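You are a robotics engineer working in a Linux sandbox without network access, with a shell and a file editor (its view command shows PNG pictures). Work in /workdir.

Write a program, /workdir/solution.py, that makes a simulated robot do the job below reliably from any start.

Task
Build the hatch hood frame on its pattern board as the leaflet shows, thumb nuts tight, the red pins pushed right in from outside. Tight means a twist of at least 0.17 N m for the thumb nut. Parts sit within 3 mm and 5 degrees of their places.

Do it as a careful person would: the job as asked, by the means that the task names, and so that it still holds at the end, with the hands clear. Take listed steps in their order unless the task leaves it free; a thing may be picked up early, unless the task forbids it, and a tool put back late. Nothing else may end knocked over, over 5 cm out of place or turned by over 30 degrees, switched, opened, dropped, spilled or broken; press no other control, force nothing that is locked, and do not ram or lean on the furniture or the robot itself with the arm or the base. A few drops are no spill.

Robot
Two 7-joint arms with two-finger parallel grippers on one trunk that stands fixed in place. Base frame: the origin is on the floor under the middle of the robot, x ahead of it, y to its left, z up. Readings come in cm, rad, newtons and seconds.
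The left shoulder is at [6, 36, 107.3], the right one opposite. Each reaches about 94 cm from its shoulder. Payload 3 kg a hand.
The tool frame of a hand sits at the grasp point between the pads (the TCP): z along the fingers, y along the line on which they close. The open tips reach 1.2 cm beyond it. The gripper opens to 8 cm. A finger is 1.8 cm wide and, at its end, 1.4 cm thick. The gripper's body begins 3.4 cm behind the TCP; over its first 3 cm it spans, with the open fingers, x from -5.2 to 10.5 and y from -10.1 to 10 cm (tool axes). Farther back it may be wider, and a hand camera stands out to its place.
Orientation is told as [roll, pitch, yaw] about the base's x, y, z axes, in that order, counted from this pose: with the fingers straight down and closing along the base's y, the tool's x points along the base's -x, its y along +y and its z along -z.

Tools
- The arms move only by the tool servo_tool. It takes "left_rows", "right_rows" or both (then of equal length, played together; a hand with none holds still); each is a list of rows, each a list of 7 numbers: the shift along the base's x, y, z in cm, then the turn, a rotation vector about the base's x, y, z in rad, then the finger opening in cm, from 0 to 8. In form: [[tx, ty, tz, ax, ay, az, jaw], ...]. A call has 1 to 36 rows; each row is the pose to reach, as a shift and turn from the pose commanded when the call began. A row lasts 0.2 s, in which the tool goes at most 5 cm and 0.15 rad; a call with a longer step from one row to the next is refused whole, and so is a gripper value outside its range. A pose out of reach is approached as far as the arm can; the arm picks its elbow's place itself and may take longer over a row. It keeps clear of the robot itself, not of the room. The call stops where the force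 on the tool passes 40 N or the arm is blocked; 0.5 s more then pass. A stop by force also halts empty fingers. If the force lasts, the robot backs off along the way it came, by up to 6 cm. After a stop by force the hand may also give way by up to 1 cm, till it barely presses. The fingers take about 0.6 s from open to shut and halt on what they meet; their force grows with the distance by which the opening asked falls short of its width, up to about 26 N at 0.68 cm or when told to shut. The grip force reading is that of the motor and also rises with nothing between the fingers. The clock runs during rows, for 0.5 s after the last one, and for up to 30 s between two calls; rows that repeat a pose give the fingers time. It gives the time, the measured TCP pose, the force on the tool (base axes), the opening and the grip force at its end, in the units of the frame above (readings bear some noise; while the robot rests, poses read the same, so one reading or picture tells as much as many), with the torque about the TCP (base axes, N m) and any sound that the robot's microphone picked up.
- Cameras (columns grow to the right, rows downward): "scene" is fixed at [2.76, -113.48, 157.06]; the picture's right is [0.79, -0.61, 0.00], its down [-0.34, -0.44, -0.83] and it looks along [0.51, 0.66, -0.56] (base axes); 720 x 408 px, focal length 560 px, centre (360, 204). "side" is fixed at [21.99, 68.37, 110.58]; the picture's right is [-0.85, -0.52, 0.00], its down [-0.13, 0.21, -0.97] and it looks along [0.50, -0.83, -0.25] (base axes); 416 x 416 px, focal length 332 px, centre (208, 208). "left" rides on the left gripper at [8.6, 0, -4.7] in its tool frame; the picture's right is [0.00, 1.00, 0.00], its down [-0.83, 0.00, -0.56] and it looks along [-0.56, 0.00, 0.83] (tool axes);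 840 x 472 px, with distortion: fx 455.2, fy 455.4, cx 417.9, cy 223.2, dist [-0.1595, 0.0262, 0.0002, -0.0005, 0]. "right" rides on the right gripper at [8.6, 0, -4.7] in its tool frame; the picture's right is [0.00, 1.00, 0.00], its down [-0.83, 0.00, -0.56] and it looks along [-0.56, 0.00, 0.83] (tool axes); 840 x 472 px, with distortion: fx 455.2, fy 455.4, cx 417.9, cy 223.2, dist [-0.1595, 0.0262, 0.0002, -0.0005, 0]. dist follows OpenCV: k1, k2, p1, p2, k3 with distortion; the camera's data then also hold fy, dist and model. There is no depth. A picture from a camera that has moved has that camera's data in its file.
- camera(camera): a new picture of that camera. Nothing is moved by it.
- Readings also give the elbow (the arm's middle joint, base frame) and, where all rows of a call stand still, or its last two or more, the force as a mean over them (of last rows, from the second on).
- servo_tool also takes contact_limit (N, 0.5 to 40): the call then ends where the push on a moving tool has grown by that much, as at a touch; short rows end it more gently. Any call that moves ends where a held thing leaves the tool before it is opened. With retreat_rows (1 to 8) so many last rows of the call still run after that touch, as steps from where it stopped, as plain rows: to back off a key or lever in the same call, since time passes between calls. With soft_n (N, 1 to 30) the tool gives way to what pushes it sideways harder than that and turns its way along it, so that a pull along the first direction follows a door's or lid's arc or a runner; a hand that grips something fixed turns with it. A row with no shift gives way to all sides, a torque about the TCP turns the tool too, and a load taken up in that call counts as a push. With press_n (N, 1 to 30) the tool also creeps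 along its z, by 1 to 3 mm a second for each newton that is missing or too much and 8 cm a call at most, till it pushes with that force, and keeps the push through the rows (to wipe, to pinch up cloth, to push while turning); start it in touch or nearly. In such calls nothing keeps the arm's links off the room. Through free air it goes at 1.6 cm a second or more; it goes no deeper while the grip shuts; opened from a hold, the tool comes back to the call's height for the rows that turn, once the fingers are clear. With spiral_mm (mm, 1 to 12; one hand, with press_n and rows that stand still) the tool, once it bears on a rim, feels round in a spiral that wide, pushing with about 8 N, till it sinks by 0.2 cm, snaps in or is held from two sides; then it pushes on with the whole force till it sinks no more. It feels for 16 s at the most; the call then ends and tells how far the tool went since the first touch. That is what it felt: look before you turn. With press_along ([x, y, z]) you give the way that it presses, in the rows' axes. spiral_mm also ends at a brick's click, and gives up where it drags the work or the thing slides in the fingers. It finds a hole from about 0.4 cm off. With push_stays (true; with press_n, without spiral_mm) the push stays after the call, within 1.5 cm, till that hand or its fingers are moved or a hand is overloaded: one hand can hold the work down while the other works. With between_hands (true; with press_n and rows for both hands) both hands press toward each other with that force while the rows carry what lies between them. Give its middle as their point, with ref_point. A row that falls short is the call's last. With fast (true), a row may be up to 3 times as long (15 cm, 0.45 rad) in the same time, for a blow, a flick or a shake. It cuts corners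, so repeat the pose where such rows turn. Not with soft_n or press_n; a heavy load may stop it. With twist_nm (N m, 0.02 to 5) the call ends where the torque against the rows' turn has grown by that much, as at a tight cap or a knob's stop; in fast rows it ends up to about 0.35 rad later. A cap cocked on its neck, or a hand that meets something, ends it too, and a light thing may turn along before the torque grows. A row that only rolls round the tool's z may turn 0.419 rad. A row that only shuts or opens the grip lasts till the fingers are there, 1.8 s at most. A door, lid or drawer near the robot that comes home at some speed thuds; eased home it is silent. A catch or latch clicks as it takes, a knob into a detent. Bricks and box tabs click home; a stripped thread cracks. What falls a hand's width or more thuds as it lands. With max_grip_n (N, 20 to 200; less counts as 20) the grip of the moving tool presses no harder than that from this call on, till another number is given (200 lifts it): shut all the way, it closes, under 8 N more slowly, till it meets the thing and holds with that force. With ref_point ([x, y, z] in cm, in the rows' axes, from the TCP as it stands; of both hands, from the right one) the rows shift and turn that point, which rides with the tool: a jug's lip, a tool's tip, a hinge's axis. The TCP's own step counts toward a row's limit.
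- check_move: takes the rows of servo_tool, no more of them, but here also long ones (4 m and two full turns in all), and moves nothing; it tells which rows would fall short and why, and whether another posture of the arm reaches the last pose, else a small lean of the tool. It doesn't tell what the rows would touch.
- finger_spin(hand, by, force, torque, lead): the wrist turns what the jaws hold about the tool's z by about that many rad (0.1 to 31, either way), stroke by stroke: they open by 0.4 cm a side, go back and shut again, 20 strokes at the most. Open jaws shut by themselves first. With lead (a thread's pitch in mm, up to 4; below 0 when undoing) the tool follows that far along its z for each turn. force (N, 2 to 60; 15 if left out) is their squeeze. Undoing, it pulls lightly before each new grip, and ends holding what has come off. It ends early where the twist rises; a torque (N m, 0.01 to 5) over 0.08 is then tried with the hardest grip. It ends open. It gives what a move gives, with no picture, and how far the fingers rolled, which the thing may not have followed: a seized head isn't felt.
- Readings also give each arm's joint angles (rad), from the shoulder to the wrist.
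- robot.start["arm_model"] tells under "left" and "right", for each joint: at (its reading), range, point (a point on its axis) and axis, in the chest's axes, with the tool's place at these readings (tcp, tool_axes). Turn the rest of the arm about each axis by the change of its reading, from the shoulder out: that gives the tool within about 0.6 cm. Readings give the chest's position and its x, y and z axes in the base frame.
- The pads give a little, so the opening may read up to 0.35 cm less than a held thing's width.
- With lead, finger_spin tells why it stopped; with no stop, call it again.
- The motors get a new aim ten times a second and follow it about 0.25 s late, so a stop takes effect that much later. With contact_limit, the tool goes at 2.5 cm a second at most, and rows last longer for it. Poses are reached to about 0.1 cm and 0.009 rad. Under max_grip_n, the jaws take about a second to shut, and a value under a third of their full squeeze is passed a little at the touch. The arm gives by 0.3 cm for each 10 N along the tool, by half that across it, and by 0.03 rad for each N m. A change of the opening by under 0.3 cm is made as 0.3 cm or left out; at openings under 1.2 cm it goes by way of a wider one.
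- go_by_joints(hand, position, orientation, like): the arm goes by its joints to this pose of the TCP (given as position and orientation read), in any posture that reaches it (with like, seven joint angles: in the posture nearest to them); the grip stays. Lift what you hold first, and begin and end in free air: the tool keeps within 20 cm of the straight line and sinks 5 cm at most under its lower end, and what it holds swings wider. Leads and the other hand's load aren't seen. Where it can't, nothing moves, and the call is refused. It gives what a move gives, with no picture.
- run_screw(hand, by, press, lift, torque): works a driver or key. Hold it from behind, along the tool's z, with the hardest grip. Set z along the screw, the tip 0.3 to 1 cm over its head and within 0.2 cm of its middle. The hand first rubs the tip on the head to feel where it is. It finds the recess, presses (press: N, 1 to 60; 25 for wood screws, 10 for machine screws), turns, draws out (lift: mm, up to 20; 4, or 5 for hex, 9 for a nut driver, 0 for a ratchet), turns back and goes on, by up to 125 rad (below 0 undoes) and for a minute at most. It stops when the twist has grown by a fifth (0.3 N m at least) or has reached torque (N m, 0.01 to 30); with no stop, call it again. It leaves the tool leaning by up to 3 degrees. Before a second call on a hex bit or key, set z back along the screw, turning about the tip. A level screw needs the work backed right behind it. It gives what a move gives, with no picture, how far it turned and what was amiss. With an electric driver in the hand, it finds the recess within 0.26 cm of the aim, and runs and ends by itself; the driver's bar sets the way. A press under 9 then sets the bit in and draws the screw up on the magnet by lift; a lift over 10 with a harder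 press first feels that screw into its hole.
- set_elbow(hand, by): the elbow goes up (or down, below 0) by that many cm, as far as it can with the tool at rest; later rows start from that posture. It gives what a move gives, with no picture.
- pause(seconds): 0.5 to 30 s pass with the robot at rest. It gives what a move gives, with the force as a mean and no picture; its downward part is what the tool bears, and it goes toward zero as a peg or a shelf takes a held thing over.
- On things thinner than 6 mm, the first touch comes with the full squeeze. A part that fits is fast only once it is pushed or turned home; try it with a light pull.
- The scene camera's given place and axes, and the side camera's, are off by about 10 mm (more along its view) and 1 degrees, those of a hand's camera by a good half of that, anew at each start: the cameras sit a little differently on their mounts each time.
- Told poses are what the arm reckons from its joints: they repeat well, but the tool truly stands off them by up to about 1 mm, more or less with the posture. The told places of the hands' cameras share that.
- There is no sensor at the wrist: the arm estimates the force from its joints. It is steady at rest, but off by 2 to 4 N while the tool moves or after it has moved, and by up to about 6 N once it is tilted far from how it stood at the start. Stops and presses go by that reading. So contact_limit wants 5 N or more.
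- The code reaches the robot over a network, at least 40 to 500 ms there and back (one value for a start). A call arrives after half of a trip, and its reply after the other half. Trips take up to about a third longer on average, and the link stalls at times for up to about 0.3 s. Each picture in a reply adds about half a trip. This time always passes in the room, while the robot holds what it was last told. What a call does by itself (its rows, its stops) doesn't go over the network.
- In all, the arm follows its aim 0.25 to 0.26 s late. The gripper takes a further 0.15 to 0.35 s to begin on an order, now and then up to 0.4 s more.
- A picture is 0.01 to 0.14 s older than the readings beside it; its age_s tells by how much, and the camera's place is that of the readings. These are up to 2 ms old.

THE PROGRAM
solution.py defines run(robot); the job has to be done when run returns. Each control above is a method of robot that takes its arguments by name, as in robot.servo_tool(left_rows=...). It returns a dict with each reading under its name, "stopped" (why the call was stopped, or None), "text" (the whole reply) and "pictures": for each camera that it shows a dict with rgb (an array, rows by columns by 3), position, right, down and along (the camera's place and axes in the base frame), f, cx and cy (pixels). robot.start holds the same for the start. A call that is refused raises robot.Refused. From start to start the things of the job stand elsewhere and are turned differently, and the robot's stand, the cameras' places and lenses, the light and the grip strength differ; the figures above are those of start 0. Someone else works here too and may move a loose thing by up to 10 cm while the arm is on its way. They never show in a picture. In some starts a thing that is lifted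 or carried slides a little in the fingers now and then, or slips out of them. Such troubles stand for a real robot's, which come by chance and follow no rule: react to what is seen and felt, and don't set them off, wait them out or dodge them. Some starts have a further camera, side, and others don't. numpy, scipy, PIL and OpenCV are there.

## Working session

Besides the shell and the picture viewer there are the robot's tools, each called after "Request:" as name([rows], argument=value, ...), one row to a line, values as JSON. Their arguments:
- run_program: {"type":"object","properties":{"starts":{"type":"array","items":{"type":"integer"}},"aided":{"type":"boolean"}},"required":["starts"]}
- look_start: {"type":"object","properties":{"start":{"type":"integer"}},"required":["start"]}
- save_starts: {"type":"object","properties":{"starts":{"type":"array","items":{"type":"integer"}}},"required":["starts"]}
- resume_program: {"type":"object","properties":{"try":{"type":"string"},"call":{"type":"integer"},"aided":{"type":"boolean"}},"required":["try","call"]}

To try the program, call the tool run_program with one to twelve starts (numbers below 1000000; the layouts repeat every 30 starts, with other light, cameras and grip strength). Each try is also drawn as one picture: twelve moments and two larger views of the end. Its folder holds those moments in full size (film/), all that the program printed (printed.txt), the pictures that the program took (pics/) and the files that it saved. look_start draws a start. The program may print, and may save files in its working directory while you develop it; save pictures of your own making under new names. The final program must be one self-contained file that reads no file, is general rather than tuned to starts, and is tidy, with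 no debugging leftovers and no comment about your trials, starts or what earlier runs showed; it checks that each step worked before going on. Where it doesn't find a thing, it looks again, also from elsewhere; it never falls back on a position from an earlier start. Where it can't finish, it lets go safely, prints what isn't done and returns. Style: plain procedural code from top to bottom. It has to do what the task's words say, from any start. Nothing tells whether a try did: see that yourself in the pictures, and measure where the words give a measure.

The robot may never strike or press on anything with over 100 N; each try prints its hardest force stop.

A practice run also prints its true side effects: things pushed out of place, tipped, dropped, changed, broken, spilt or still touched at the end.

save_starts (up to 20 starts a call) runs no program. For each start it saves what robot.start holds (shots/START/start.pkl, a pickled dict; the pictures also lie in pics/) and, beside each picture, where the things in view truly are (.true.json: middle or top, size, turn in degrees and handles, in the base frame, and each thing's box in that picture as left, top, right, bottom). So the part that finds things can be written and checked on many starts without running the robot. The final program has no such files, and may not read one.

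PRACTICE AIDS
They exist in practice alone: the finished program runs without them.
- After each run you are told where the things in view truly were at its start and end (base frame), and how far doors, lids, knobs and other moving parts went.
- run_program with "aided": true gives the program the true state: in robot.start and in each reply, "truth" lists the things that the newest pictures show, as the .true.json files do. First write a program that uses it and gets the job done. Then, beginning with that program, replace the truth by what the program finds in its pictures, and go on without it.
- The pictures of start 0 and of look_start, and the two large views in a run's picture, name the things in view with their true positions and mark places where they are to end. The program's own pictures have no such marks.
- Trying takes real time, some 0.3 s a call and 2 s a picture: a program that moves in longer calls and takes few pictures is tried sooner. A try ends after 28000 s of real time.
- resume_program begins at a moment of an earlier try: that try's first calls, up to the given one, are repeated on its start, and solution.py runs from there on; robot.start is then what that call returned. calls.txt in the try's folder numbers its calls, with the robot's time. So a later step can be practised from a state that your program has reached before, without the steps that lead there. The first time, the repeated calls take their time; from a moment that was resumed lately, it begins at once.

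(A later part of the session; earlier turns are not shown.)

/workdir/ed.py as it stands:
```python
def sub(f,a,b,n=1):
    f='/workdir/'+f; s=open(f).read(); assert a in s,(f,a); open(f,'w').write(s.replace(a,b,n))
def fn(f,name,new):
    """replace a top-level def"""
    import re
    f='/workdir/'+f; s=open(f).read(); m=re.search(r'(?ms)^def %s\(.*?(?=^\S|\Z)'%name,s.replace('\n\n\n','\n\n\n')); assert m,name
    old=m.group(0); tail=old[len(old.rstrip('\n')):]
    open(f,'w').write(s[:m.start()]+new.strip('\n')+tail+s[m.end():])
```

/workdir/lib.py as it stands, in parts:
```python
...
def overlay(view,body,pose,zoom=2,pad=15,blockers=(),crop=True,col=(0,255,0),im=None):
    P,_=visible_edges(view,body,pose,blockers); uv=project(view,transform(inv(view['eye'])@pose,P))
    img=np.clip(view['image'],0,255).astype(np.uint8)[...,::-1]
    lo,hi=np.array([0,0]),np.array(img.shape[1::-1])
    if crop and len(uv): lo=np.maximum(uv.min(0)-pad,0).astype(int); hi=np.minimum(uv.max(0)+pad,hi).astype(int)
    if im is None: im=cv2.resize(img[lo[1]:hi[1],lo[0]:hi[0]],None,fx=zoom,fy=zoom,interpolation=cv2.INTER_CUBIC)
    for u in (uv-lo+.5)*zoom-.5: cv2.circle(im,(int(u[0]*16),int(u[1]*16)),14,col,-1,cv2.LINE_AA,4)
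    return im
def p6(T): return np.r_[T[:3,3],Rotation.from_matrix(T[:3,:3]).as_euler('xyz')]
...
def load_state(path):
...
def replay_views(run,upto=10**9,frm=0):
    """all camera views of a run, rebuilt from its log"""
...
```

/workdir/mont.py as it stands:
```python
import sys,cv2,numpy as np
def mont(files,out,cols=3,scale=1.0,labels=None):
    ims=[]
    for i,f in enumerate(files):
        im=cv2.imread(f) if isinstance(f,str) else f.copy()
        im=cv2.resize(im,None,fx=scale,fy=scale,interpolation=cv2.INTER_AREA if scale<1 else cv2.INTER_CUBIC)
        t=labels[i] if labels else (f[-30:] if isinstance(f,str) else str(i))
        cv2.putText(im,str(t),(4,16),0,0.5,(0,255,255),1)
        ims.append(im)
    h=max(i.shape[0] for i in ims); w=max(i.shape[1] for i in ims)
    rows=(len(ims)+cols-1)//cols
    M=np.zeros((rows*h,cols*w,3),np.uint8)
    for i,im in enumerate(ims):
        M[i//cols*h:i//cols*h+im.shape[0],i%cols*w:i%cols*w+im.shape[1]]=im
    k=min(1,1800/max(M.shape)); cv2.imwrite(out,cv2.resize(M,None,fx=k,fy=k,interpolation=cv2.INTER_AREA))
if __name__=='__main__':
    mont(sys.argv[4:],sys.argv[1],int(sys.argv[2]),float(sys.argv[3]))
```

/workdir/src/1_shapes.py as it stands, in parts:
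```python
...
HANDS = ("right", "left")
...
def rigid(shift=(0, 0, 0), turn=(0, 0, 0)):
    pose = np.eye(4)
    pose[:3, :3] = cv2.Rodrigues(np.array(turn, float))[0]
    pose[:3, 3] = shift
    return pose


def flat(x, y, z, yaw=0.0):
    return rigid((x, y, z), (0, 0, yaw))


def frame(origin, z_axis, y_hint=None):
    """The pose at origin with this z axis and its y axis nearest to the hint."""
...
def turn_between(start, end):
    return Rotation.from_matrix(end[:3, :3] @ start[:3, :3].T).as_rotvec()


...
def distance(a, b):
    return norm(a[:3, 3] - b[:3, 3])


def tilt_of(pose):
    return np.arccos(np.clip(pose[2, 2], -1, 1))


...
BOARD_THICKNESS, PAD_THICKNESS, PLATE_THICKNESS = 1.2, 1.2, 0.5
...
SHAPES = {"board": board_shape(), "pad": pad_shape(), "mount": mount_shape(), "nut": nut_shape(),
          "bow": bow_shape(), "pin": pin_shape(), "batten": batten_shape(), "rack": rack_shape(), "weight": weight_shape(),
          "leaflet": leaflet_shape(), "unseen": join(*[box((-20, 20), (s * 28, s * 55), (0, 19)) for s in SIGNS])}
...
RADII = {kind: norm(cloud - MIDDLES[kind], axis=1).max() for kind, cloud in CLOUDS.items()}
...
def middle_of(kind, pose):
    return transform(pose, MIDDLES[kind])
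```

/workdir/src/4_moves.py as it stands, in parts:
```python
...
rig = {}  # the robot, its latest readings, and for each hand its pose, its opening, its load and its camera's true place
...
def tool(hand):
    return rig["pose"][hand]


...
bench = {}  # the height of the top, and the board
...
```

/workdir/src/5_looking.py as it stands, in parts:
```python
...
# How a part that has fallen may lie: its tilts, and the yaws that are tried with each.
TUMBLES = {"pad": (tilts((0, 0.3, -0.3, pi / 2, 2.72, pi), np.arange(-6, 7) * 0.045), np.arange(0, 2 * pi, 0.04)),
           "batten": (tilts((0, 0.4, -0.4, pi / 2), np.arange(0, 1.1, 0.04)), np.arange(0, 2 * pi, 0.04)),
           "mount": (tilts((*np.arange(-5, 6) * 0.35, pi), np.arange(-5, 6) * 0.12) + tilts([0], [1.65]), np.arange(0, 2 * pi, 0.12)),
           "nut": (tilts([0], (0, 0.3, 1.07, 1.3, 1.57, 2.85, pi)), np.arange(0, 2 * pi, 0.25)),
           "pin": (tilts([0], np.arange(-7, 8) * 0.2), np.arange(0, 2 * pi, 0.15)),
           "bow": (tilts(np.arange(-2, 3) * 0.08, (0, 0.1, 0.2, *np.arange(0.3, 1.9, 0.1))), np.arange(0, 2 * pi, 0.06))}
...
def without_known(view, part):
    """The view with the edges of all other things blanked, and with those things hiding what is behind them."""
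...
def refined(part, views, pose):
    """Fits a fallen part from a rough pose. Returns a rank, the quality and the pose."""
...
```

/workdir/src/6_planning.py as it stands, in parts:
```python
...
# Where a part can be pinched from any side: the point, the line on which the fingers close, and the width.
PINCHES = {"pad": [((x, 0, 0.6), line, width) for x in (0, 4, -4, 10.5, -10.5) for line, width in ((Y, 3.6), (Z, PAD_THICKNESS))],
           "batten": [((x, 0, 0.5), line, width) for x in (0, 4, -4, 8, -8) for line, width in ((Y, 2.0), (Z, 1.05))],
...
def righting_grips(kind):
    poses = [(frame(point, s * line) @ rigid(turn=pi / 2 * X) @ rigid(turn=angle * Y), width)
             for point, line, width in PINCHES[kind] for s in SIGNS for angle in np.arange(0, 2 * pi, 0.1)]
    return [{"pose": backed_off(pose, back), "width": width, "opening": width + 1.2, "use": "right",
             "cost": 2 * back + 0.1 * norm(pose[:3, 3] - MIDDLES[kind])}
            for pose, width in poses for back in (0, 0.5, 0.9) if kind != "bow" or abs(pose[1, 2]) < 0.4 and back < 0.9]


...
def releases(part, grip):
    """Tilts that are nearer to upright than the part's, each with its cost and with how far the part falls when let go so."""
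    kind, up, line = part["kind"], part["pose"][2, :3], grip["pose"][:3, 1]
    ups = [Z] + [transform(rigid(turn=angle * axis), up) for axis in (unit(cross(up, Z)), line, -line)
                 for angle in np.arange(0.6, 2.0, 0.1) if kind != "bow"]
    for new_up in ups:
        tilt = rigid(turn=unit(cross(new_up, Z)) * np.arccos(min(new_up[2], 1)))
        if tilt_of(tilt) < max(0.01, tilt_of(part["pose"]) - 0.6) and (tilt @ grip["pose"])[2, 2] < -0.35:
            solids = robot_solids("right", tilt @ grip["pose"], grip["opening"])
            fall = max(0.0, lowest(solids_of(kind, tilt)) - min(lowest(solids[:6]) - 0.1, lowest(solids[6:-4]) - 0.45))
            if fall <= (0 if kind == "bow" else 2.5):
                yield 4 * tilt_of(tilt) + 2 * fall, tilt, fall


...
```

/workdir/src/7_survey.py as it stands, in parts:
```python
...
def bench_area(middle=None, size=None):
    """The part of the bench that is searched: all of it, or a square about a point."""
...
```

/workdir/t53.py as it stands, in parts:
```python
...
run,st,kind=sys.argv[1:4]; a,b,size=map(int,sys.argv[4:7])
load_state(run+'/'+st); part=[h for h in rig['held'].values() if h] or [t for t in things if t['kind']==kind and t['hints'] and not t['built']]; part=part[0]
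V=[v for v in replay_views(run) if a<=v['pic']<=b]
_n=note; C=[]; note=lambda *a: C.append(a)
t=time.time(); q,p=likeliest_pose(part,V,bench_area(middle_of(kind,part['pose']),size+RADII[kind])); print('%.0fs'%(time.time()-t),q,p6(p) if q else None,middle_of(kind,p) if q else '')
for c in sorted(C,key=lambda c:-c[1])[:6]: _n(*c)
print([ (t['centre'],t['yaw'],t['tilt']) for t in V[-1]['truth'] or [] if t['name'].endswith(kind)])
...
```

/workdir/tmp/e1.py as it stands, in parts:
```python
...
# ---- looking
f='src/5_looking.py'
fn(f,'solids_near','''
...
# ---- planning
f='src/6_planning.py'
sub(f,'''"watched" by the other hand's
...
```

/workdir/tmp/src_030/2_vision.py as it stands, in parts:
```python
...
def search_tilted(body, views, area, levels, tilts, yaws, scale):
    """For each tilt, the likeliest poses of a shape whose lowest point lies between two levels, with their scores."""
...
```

View /workdir/tmp/m.png

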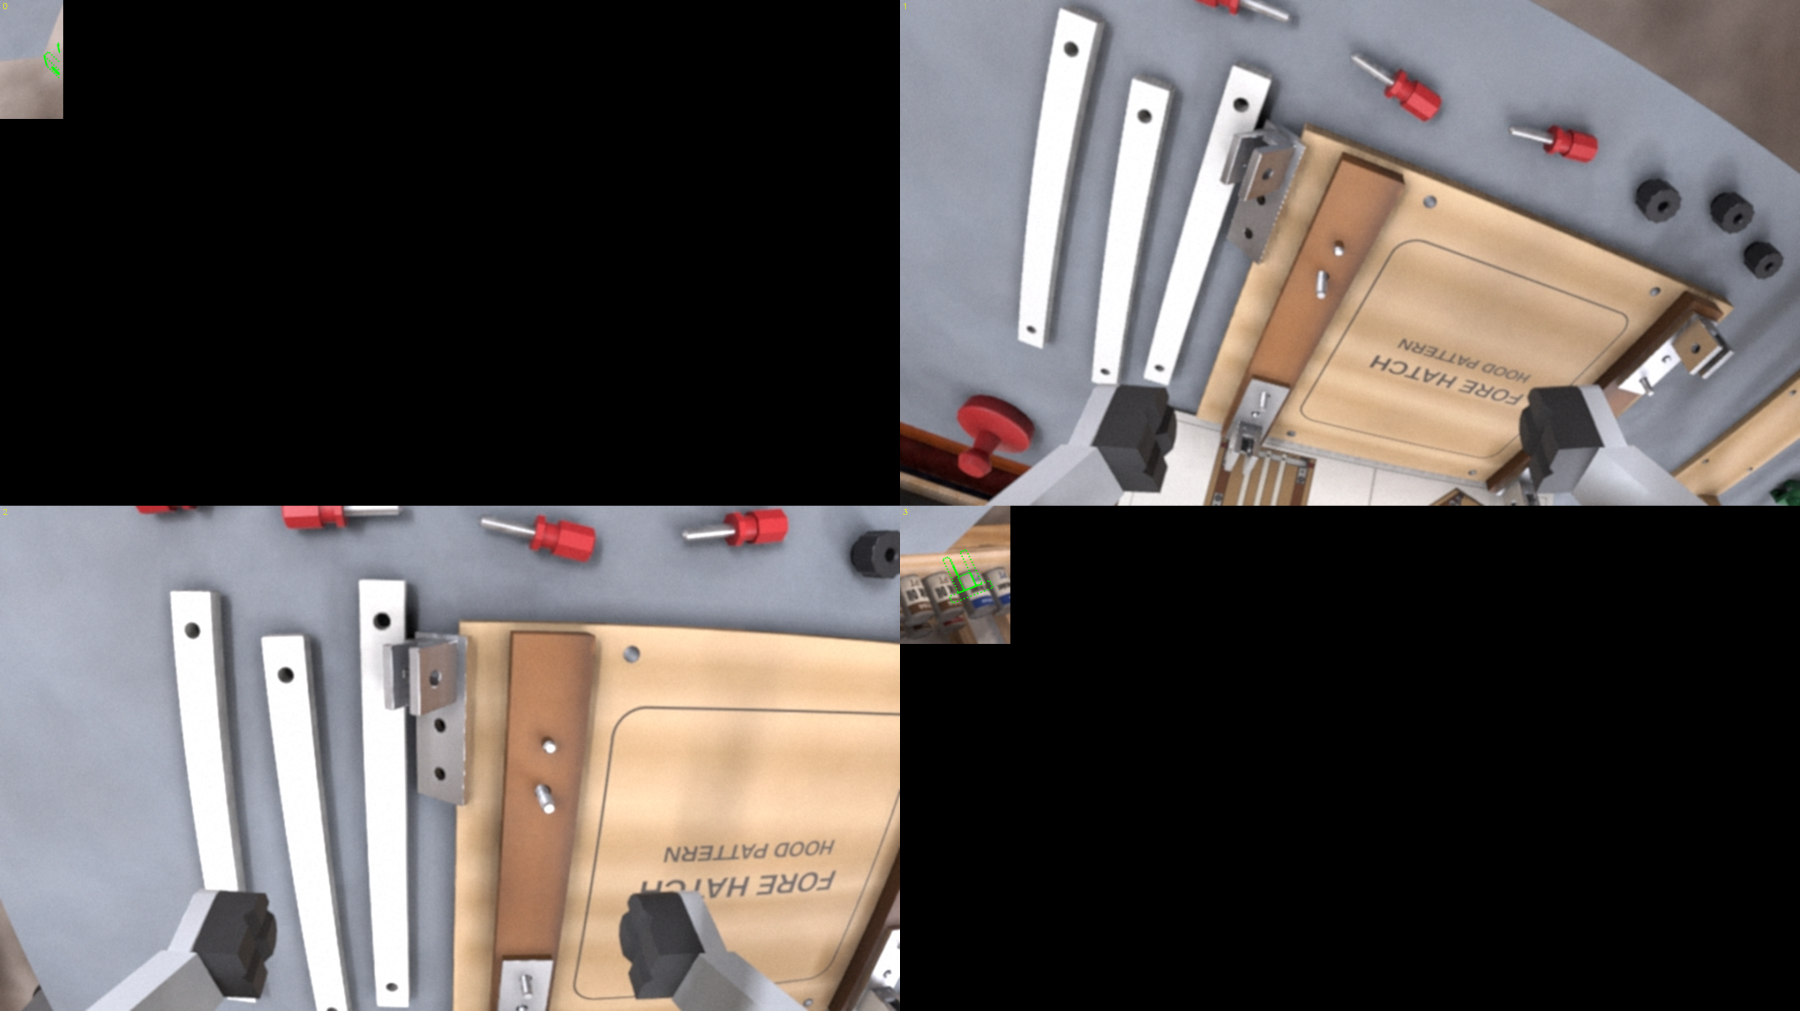

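```bash
cd /workdir && export OMP_NUM_THREADS=1 OPENBLAS_NUM_THREADS=1 && python - <<'E'
from ed import *
sub('t53.py',"part=part[0]\n","part=part[0]\nfor h in HANDS:\n    if rig['held'][h]: part['pose']=tool(h)@part['in_hand']\n")
sub('t53.py',"_n=note; C=[]; note=lambda *a: C.append(a)","import lib; _n=note; C=[]; lib.note=lambda *a: C.append(a)")
sub('t53.py',"[:6]: _n","[:4]: _n")
sub('src/5_looking.py','pi / 2, 2.72, pi)','pi / 2, 2.7, pi)')
sub('src/6_planning.py','''PINCHES = {"pad": [((x, 0, 0.6), line, width) for x in (0, 4, -4, 10.5, -10.5) for line, width in ((Y, 3.6), (Z, PAD_THICKNESS))],''',
'''PINCHES = {"pad": [((x, 0, 0.6), (0, np.cos(a), np.sin(a)), 3.6 * np.cos(a) + PAD_THICKNESS * abs(np.sin(a)))
                   for x in (0, 4, -4, 10.5, -10.5) for a in (0, 0.3, -0.3, 0.55, -0.55, pi / 2)],''')
sub('src/6_planning.py','frame(point, s * line)','frame(point, s * np.array(line))')
sub('src/6_planning.py','max(0.01, tilt_of(part["pose"]) - 0.6)','np.clip(tilt_of(part["pose"]) - 0.6, 0.01, 1.7)')
sub('src/6_planning.py','if fall <= (0 if kind == "bow" else 2.5):','if fall <= {"bow": 0, "pad": 4.5}.get(kind, 2.5):')
E
python t53.py 030_start32 t238 pad 36 39 12; python t53.py 030_start33 t646 mount 83 86 12
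```

```text
70s 0.8623090424552031 [74.417 -5.602 77.07   2.691  0.    -3.04 ] [74.389 -5.327 76.5  ]
  cand 0.862 879 1389 1.0 True [74.417 -5.602 77.07   2.691  0.    -3.04 ]
  cand 0.862 879 1389 1.0 True [74.417 -5.602 77.07   2.691  0.    -3.04 ]
  cand 0.862 879 1389 1.0 True [74.417 -5.602 77.07   2.691  0.    -3.04 ]
  cand 0.862 879 1389 1.0 True [74.417 -5.602 77.07   2.691  0.    -3.04 ]
[([75.9, -24.0, 76.2], -90.0, 0), ([74.3, -5.1, 76.2], 95.0, 154)]
pad left right width 3.793835608845789 take-z [ 0.54  0.18 -0.82] put-z [ 0.8   0.29 -0.52] new tilt 1.50 fall 0.00 19s
34s 0.2600663935834111 [ 84.711 -27.891  78.938   0.067  -0.551   3.   ] [ 81.902 -27.421  81.861]
  cand 0.26 406 1585 1.0 True [ 84.711 -27.891  78.938   0.067  -0.551   3.   ]
  cand 0.245 337 1585 1.0 True [ 84.665 -26.928  78.881  -0.063  -0.558  -2.928]
  cand 0.208 806 1585 1.0 True [ 72.19  -35.591  75.923   1.675  -0.343   3.086]
  cand 0.202 1140 1585 1.0 True [ 59.53  -35.52   78.342  -0.04    0.486  -0.018]
[([84.3, -29.0, 78.0], -90.0, 0), ([84.3, -3.0, 78.0], -90.0, 0), ([67.0, -34.5, 76.2], 90.0, 35), ([67.3, -3.0, 78.0], 90.0, 0)]
mount right fit width 1.88 take-z [-0.06 -0.05 -1.  ] put-z [ 0.48  0.   -0.88] new tilt 0.00 fall 1.20 0s
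```

```bash
cd /workdir && export OMP_NUM_THREADS=1 OPENBLAS_NUM_THREADS=1 && cat > t54.py <<'E'
from lib import *
import lib,time
run='030_start33'; load_state(run+'/t646'); part=rig['held']['right']; part['pose']=tool('right')@part['in_hand']; kind='mount'
print(p6(part['pose']),[p6(t['pose']) for t in things if t['kind']=='batten'])
V=[v for v in replay_views(run) if 83<=v['pic']<=86]; W=[without_known(v,part) for v in V]
for roll in (-0.6,0.6):
    p=flat(67,-34.5,76.2,pi)@rigid(turn=roll*X)@rigid((-2.7,0,-1.64))
    r=refined(part,W,p); r=refined(part,W,r[2]); print(r[:2],p6(r[2]))
    if roll<0: best=r[2]
mont([overlay(v,SHAPES[kind],best,zoom=4,pad=30) for v in W],'/workdir/tmp/m.png',2,1.0)
top=bench['top']; area=bench_area(middle_of(kind,part['pose']),12+RADII[kind]); print(area)
peaks=search_tilted(SHAPES[kind],W,area,(top,top+4.2),*TUMBLES[kind],7)
peaks.sort(key=lambda p:-p[0]); print(len(peaks),[p[0] for p in peaks[:250:10]])
for i,(s,p) in enumerate(peaks):
    if distance(p,best)<1 and norm(turn_between(p,best))<0.4: print(i,s,p6(p))
E
python t54.py
```

```text
[ 69.996 -29.03   80.272  -0.002   0.003  -3.135] [array([ 75.745, -41.015,  74.086,   0.   ,   0.   ,   0.012]), array([ 73.296, -46.491,  74.086,   0.   ,   0.   ,  -0.031]), array([ 73.248, -36.115,  74.086,   0.   ,   0.   ,  -0.067])]
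  cand 0.485 975 1585 1.0 True [ 69.571 -33.544  74.901  -0.605   0.003   3.137]
  cand 0.486 979 1585 1.0 True [ 69.57  -33.543  74.901  -0.605   0.003   3.137]
(np.float64(9.580996198983984), np.float64(0.4862099664937904)) [ 69.57  -33.543  74.901  -0.605   0.003   3.137]
  cand 0.153 1006 1585 1.0 True [ 69.739 -35.544  74.907   0.633  -0.016   3.118]
  cand 0.151 1010 1585 1.0 True [ 69.732 -35.546  74.907   0.643  -0.022   3.122]
(np.float64(-0.91177777576927), np.float64(0.15131014750775995)) [ 69.732 -35.546  74.907   0.643  -0.022   3.122]
[[ 48.766  83.663]
 [-46.685 -11.432]]
1064 [169, 159, 157, 155, 154, 152, 151, 149, 148, 147, 146, 144, 143, 143, 142, 142, 141, 141, 140, 139, 139, 138, 138, 137, 137]
87 147 [ 69.593 -33.554  74.988  -0.7     0.      3.12 ]
142 142 [ 69.527 -33.669  74.966  -0.35    0.     -3.043]
161 141 [ 69.387 -33.683  74.73   -0.35   -0.12   -3.043]
173 140 [ 69.783 -33.368  74.988  -0.7     0.     -3.043]
207 138 [ 69.477 -33.702  74.885  -0.35   -0.24   -3.043]
235 137 [ 69.187 -33.551  75.149  -0.7    -0.12    3.12 ]
302 134 [ 69.587 -33.57   74.966  -0.35    0.      3.12 ]
324 133 [ 69.378 -33.38   75.149  -0.7    -0.12   -3.043]
325 133 [ 69.657 -33.269  75.795  -0.7     0.12    3.12 ]
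371 131 [ 69.16  -34.138  75.13   -0.35   -0.12    3.12 ]
372 131 [ 69.611 -33.375  75.776  -0.35    0.12   -3.043]
636 123 [ 69.671 -33.572  75.376  -0.35    0.12    3.12 ]
735 120 [ 69.583 -33.547  75.295  -0.7    -0.24    3.12 ]
892 115 [ 69.203 -33.397  75.295  -0.7    -0.24   -3.043]
```

View /workdir/tmp/m.png

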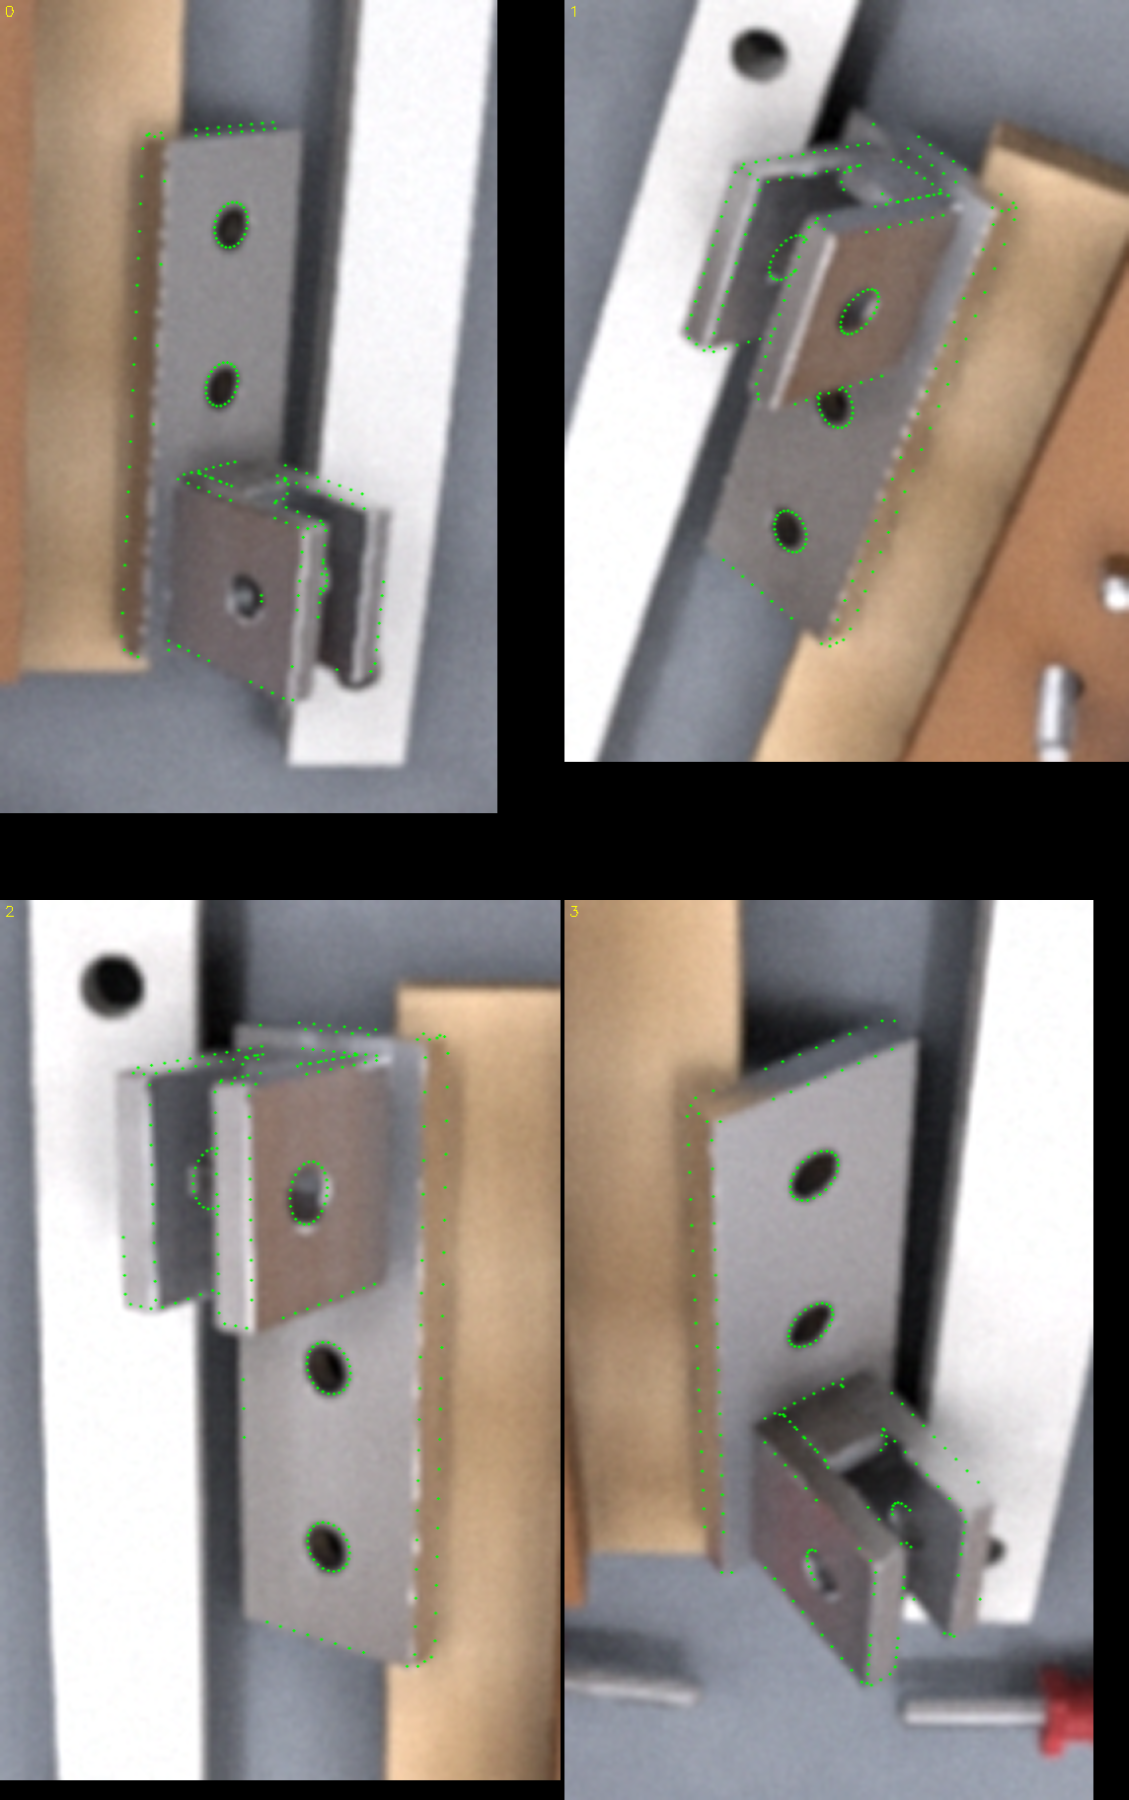

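```bash
cd /workdir; ls; wc -l src/*; mkdir -p tmp/src_031; cp src/* tmp/src_031/; cat build.py; cat src/1_shapes.py
```

```text
ba0.py
build.py
calls.py
devkit.py
devlib.py
ed.py
exp
fit0.py
lib.py
mont.py
pics
runs
shots
show.py
simworld.py
solution.py
src
start0
t1.py
t10.py
t11.py
t12.py
t13.py
t14.py
t15.py
t16.py
t17.py
t18.py
t19.py
t2.py
t20.py
t21.py
t22.py
t23.py
t24.py
t25.py
t26.py
t27.py
t28.py
t29.py
t3.py
t30.py
t31.py
t32.py
t33.py
t34.py
t35.py
t36.py
t37.py
t38.py
t39.py
t4.py
t40.py
t41.py
t42.py
t43.py
t44.py
t45.py
t46.py
t47.py
t48.py
t49.py
t5.py
t50.py
t51.py
t52.py
t53.py
t54.py
t6.py
t7.py
t8.py
t9.py
tmp
truth.py
tune.py
vis0.py
   293 src/1_shapes.py
   285 src/2_vision.py
   105 src/3_arms.py
   194 src/4_moves.py
   284 src/5_looking.py
   278 src/6_planning.py
   176 src/7_survey.py
   313 src/8_handling.py
   240 src/9_job.py
  2168 total
import sys,glob,base64,re,pickle
src=''.join(open(f).read() for f in sorted(glob.glob('/workdir/src/[0-9]*.py')))
args=sys.argv[1:]
if args:
    state=[a for a in args if a.endswith('.pkl')]
    src=src.replace('def run(robot):','def real_run(robot):')+open('/workdir/devkit.py').read()+''.join(open(f).read() for f in args if f.endswith('.py'))
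    if state:
        src+='_STATE=%r\n'%base64.b64encode(open(state[0],'rb').read()); print('resume at call',pickle.load(open(state[0],'rb'))[3:])
else:
    src=re.sub(r'(?m)^ *(note|save_state|show_truth)\(.*\n','',src)
open('/workdir/solution.py','w').write(src)
compile(src,'solution.py','exec'); print(len(src.splitlines()),'lines')
"""Builds the hatch hood frame: pads, deck mounts, thumb nuts, bows, pins and battens.

Parts are found and measured by fitting their edges in the pictures of the hand cameras.
Lengths are in cm, angles in rad, and poses are 4 x 4 matrices in the base frame.
"""
import itertools

import cv2
import numpy as np
from numpy import pi
from numpy.linalg import inv, norm
from scipy.optimize import least_squares
from scipy.spatial import KDTree
from scipy.spatial.transform import Rotation

X, Y, Z = np.eye(3)
HANDS = ("right", "left")
OTHER = {"right": "left", "left": "right"}


# ---------------------------------------------------------------- poses

def unit(v):
    return v / np.sqrt((v * v).sum(-1, keepdims=True) + 1e-18)


def cross(a, b):
    """As np.cross, but quicker."""
    a, b = np.asarray(a).T, np.asarray(b).T
    return np.array([a[1] * b[2] - a[2] * b[1], a[2] * b[0] - a[0] * b[2], a[0] * b[1] - a[1] * b[0]]).T


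def rigid(shift=(0, 0, 0), turn=(0, 0, 0)):
    pose = np.eye(4)
    pose[:3, :3] = cv2.Rodrigues(np.array(turn, float))[0]
    pose[:3, 3] = shift
    return pose


def flat(x, y, z, yaw=0.0):
    return rigid((x, y, z), (0, 0, yaw))


def frame(origin, z_axis, y_hint=None):
    """The pose at origin with this z axis and its y axis nearest to the hint."""
    z = unit(np.array(z_axis, float))
    if y_hint is None:
        y_hint = Y if abs(z[1]) < 0.9 else X
    x = unit(cross(y_hint, z))
    pose = np.eye(4)
    pose[:3] = np.array([x, cross(z, x), z, origin]).T
    return pose


def shifted(pose, shift):
    return rigid(shift) @ pose


def turned(pose, turn, about):
    return rigid(about) @ rigid(turn=turn) @ rigid(-np.asarray(about)) @ pose


def transform(pose, points):
    return np.asarray(points, float) @ pose[:3, :3].T + pose[:3, 3]


def turn_between(start, end):
    return Rotation.from_matrix(end[:3, :3] @ start[:3, :3].T).as_rotvec()


def between_poses(a, b, share):
    return shifted(turned(a, share * turn_between(a, b), a[:3, 3]), share * (b[:3, 3] - a[:3, 3]))


def distance(a, b):
    return norm(a[:3, 3] - b[:3, 3])


def tilt_of(pose):
    return np.arccos(np.clip(pose[2, 2], -1, 1))


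def yaw_of(pose):
    return np.arctan2(pose[1, 0], pose[0, 0])


def wrap(angle):
    return (angle + pi) % (2 * pi) - pi


# ---------------------------------------------------------------- shapes
# A shape holds edge samples (point, tangent, the normals of both faces, and a signed radius
# where the edge is the contour of a rod) and solids (pose, half sizes, round or not).

def shape(edges=(), solids=()):
    return {"edges": np.vstack([np.zeros((0, 13)), *edges]), "solids": list(solids)}


def join(*shapes):
    return shape([s["edges"] for s in shapes], [solid for s in shapes for solid in s["solids"]])


def placed(pose, body):
    edges = body["edges"].copy()
    edges[:, :12] = (edges[:, :12].reshape(-1, 3) @ pose[:3, :3].T).reshape(-1, 12)
    edges[:, :3] += pose[:3, 3]
    return shape([edges], [(pose @ at, half, is_round) for at, half, is_round in body["solids"]])


def segment(a, b, face, other_face, radius=0.0):
    a, b = np.array(a, float), np.array(b, float)
    length = norm(b - a)
    count = int(max(1, min(length / 0.14, 12), length / 0.4))
    points = a + np.outer((np.arange(count) + 0.5) / count, b - a)
    return np.c_[points, np.tile(np.r_[unit(b - a), face, other_face, radius], (count, 1))]


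def circle(centre, axis, radius, walled=False):
    at = frame(centre, axis)
    angles = np.linspace(0, 2 * pi, int(max(24, 30 * radius)), endpoint=False)
    radial = np.outer(np.cos(angles), at[:3, 0]) + np.outer(np.sin(angles), at[:3, 1])
    face = np.tile(at[:3, 2], (len(angles), 1))
    return np.c_[at[:3, 3] + radius * radial, cross(face, radial), face,
                 radial if walled else face, 0 * angles]


def prism_edges(corners, z0, z1):
    corners = np.array(corners, float)
    following = np.roll(corners, -1, axis=0)
    sides = unit(cross(np.c_[following - corners, np.zeros(len(corners))], Z))
    edges = []
    for k, (a, b) in enumerate(zip(corners, following)):
        edges += [segment([*a, z0], [*a, z1], sides[k - 1], sides[k]),
                  segment([*a, z1], [*b, z1], sides[k], Z),
                  segment([*a, z0], [*b, z0], sides[k], -Z)]
    return edges


def box_solid(xs, ys, zs):
    low, high = np.sort([xs, ys, zs], axis=1).T
    return rigid((low + high) / 2), (high - low) / 2, False


def rod_solid(a, b, radius):
    a, b = np.array(a, float), np.array(b, float)
    return frame((a + b) / 2, b - a), np.array([radius, radius, norm(b - a) / 2]), True


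def box(xs, ys, zs):
    (x0, x1), (y0, y1) = sorted(xs), sorted(ys)
    return shape(prism_edges([(x0, y0), (x1, y0), (x1, y1), (x0, y1)], *zs), [box_solid(xs, ys, zs)])


def rod(a, b, radius, caps=(False, True)):
    axis = np.subtract(b, a)
    edges = [segment(a, b, Z, Z, side * radius) for side in (1, -1)]
    edges += [circle(end, side * axis, radius, walled=True)
              for end, side, shown in zip((a, b), (-1, 1), caps) if shown]
    return shape(edges, [rod_solid(a, b, radius)])


def hole(centre, axis, radius):
    return shape([circle(centre, axis, radius)])


def surface_points(body, step=0.45):
    """Points all over the solids of a shape, to keep the arms away from."""
    clouds = []
    for at, half, is_round in body["solids"]:
        spacing = max(step, np.sort(half)[1] / 16)
        grid = np.stack(np.meshgrid(*[np.linspace(-1, 1, int(2 * h / spacing) + 2) for h in half]), -1)
        grid = grid[np.abs(grid).max(-1) == 1]
        if is_round:
            grid[:, :2] = unit(grid[:, :2]) * np.abs(grid[:, :2]).max(1, keepdims=True)
        clouds.append(transform(at, grid * half))
    return np.vstack(clouds)


# ---------------------------------------------------------------- the kit

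SIGNS = (1, -1)
CORNERS = list(itertools.product(SIGNS, SIGNS))
BOARD_THICKNESS, PAD_THICKNESS, PLATE_THICKNESS = 1.2, 1.2, 0.5
STUD_X, STUD_Y, STUD_HEIGHT = 5.8, 13.0, 3.0
FORK_OFFSET, FORK_HALF_WIDTH, FORK_SPACING, PIN_HEIGHT = 5.2, 0.94, 26.04, 2.2
BOW_HEIGHT, PEG_SPACING = 15.0, 5.5
NUT_HEIGHT, PIN_LENGTH, PIN_RADIUS = 2.0, 2.38, 0.74


def board_shape():
    pieces = [box((-13.5, 13.5), (-17, 17), (-BOARD_THICKNESS, 0))]
    for grow in (-0.06, 0.06):
        line = [(sx * 8.19 + (1.48 + grow) * np.cos(a), sy * 7.98 + (1.48 + grow) * np.sin(a), 0)
                for k, (sx, sy) in enumerate([(1, 1), (-1, 1), (-1, -1), (1, -1)])
                for a in np.linspace(k * pi / 2, (k + 1) * pi / 2, 5)]
        pieces.append(shape([segment(line[k - 1], line[k], Z, Z) for k in range(len(line))]))
    for sx, sy in CORNERS:
        x, y = sx * STUD_X, sy * STUD_Y
        pieces += [hole((sx * 12.2, sy * 9.0, 0.02), Z, 0.39), rod((x, y, 0), (x, y, STUD_HEIGHT), 0.26)]
    return join(*pieces)


def pad_shape():
    top = PAD_THICKNESS
    return join(box((-13.2, 13.2), (-1.8, 1.8), (0, top)),
                *[hole((s * STUD_X, 0, z), face, 0.345) for s in SIGNS for z, face in ((top, Z), (0, -Z))],
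                *[rod((s * 8.3, 0, top), (s * 8.3, 0, 1.9), 0.25) for s in SIGNS])


def mount_shape():
    """The origin lies under the stud hole, and x points to the fork."""
    top, fork = PLATE_THICKNESS, FORK_OFFSET
    pieces = [box((-1.4, 6.8), (-1.4, 1.4), (0, top))]
    pieces += [hole((x, 0, z), face, 0.345) for x in (0, 2.5) for z, face in ((top, Z), (0, -Z))]
    for s in SIGNS:
        pieces += [box((fork - 1.36, fork + 1.36), (s * 0.47, s * FORK_HALF_WIDTH), (top, 3.28)),
                   box((fork + s * 1.06, fork + s * 1.36), (-0.47, 0.47), (top, 1.6)),
                   hole((fork, s * FORK_HALF_WIDTH, PIN_HEIGHT), s * Y, 0.36),
                   hole((fork, s * 0.47, PIN_HEIGHT), -s * Y, 0.36)]
    return join(*pieces)


def nut_shape():
    knob, bore = rod((0, 0, 0.8), (0, 0, NUT_HEIGHT), 1.16, caps=(True, True)), NUT_HEIGHT - 0.1
    return join(shape([knob["edges"]], [rod_solid((0, 0, 0.8), (0, 0, bore), 1.16)]),
                rod((0, 0, 0), (0, 0, 0.8), 0.72, caps=(True, False)),
                hole((0, 0, NUT_HEIGHT), Z, 0.42), hole((0, 0, bore), Z, 0.32), hole((0, 0, 0), -Z, 0.34))


def bow_shape():
    """The origin lies midway between the feet, and y runs from foot to foot."""
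    bend, top = 5.0, BOW_HEIGHT
    pieces = [rod((0, bend - STUD_Y, top), (0, STUD_Y - bend, top), 1.09, caps=(False, False))]
    for s in SIGNS:
        y = s * STUD_Y
        arc = [(0, y - s * bend * (1 - np.cos(a)), top - bend * (1 - np.sin(a))) for a in np.linspace(0, pi / 2, 11)]
        line = [(0, y, 6.4)] + arc
        pieces += [rod(a, b, 1.09, caps=(False, False)) for a, b in zip(line, line[1:])]
        pieces += [rod((0, y, 3.85), (0, y, 6.35), 1.39), box((-1, 1), (y - 0.4, y + 0.4), (0, 3.2)),
                   hole((0, y + 0.4, 1.7), Y, 0.36), hole((0, y - 0.4, 1.7), -Y, 0.36)]
    pieces += [rod((0, k * PEG_SPACING, top + 1.1), (0, k * PEG_SPACING, top + 2.55), 0.27) for k in (-1, 0, 1)]
    return join(*pieces)


def pin_shape():
    """The origin lies on the face of the collar, and x points to the tip."""
    octagon = [(0.8 * np.cos(a), 0.8 * np.sin(a)) for a in np.arange(0.5, 8) * pi / 4]
    along_x = frame((0, 0, 0), X, Z)
    pieces = [rod((0, 0, 0), (PIN_LENGTH, 0, 0), 0.3, caps=(False, False)), hole((PIN_LENGTH + 0.05, 0, 0), X, 0.13),
              rod((-1.0, 0, 0), (-0.31, 0, 0), 0.545, caps=(False, False))]
    for back, front in ((-0.31, 0.0), (-2.55, -1.0)):
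        solid = rod_solid((0, 0, back), (0, 0, front), PIN_RADIUS - 0.02)
        pieces.append(placed(along_x, shape(prism_edges(octagon, back, front), [solid])))
    return join(*pieces)


def batten_shape():
    return join(box((-12.8, 12.8), (-1, 1), (0, 1.05)), *[hole((s * 11, 0, 1.05), Z, 0.395) for s in SIGNS])


def rack_shape():
    pieces = [box((-15.0, 15.0), (-5.66, 5.66), (0, 0.8))]
    for sx, sy in CORNERS:
        xs, ys, zs = sx * np.array([11.9, 12.45, 13.55, 14.1]), sy * np.array([1.89, 2.45, 4.75, 5.31]), (0.8, 2.6)
        walls = [box_solid(*sides, zs) for k in (0, 2) for sides in ((xs[k:k + 2], ys[::3]), (xs[::3], ys[k:k + 2]))]
        pieces += [shape([box(xs[::3], ys[::3], zs)["edges"]], walls), hole((sx * 6.0, sy * 4.46, 0.82), Z, 0.39)]
    return join(*pieces)


def weight_shape():
    """The red weight, which is no part of the job."""
    return join(rod((0, 0, 0), (0, 0, 1.4), 3.7, caps=(True, True)), rod((0, 0, 1.4), (0, 0, 3.8), 1.1), rod((0, 0, 3.8), (0, 0, 5.4), 1.5))


def leaflet_shape():
    """The leaning leaflet, from its lower edge."""
    return placed(rigid(turn=0.53 * Y), box((0, 0.6), (-21.2, 21.2), (0, 31.5)))


SHAPES = {"board": board_shape(), "pad": pad_shape(), "mount": mount_shape(), "nut": nut_shape(),
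          "bow": bow_shape(), "pin": pin_shape(), "batten": batten_shape(), "rack": rack_shape(), "weight": weight_shape(),
          "leaflet": leaflet_shape(), "unseen": join(*[box((-20, 20), (s * 28, s * 55), (0, 19)) for s in SIGNS])}
CLOUDS = {kind: surface_points(body) for kind, body in SHAPES.items()}
MIDDLES = {kind: cloud.mean(0) for kind, cloud in CLOUDS.items()}
RADII = {kind: norm(cloud - MIDDLES[kind], axis=1).max() for kind, cloud in CLOUDS.items()}


def solids_of(kind, pose):
    return [(pose @ at, half, is_round) for at, half, is_round in SHAPES[kind]["solids"]]


def middle_of(kind, pose):
    return transform(pose, MIDDLES[kind])
```

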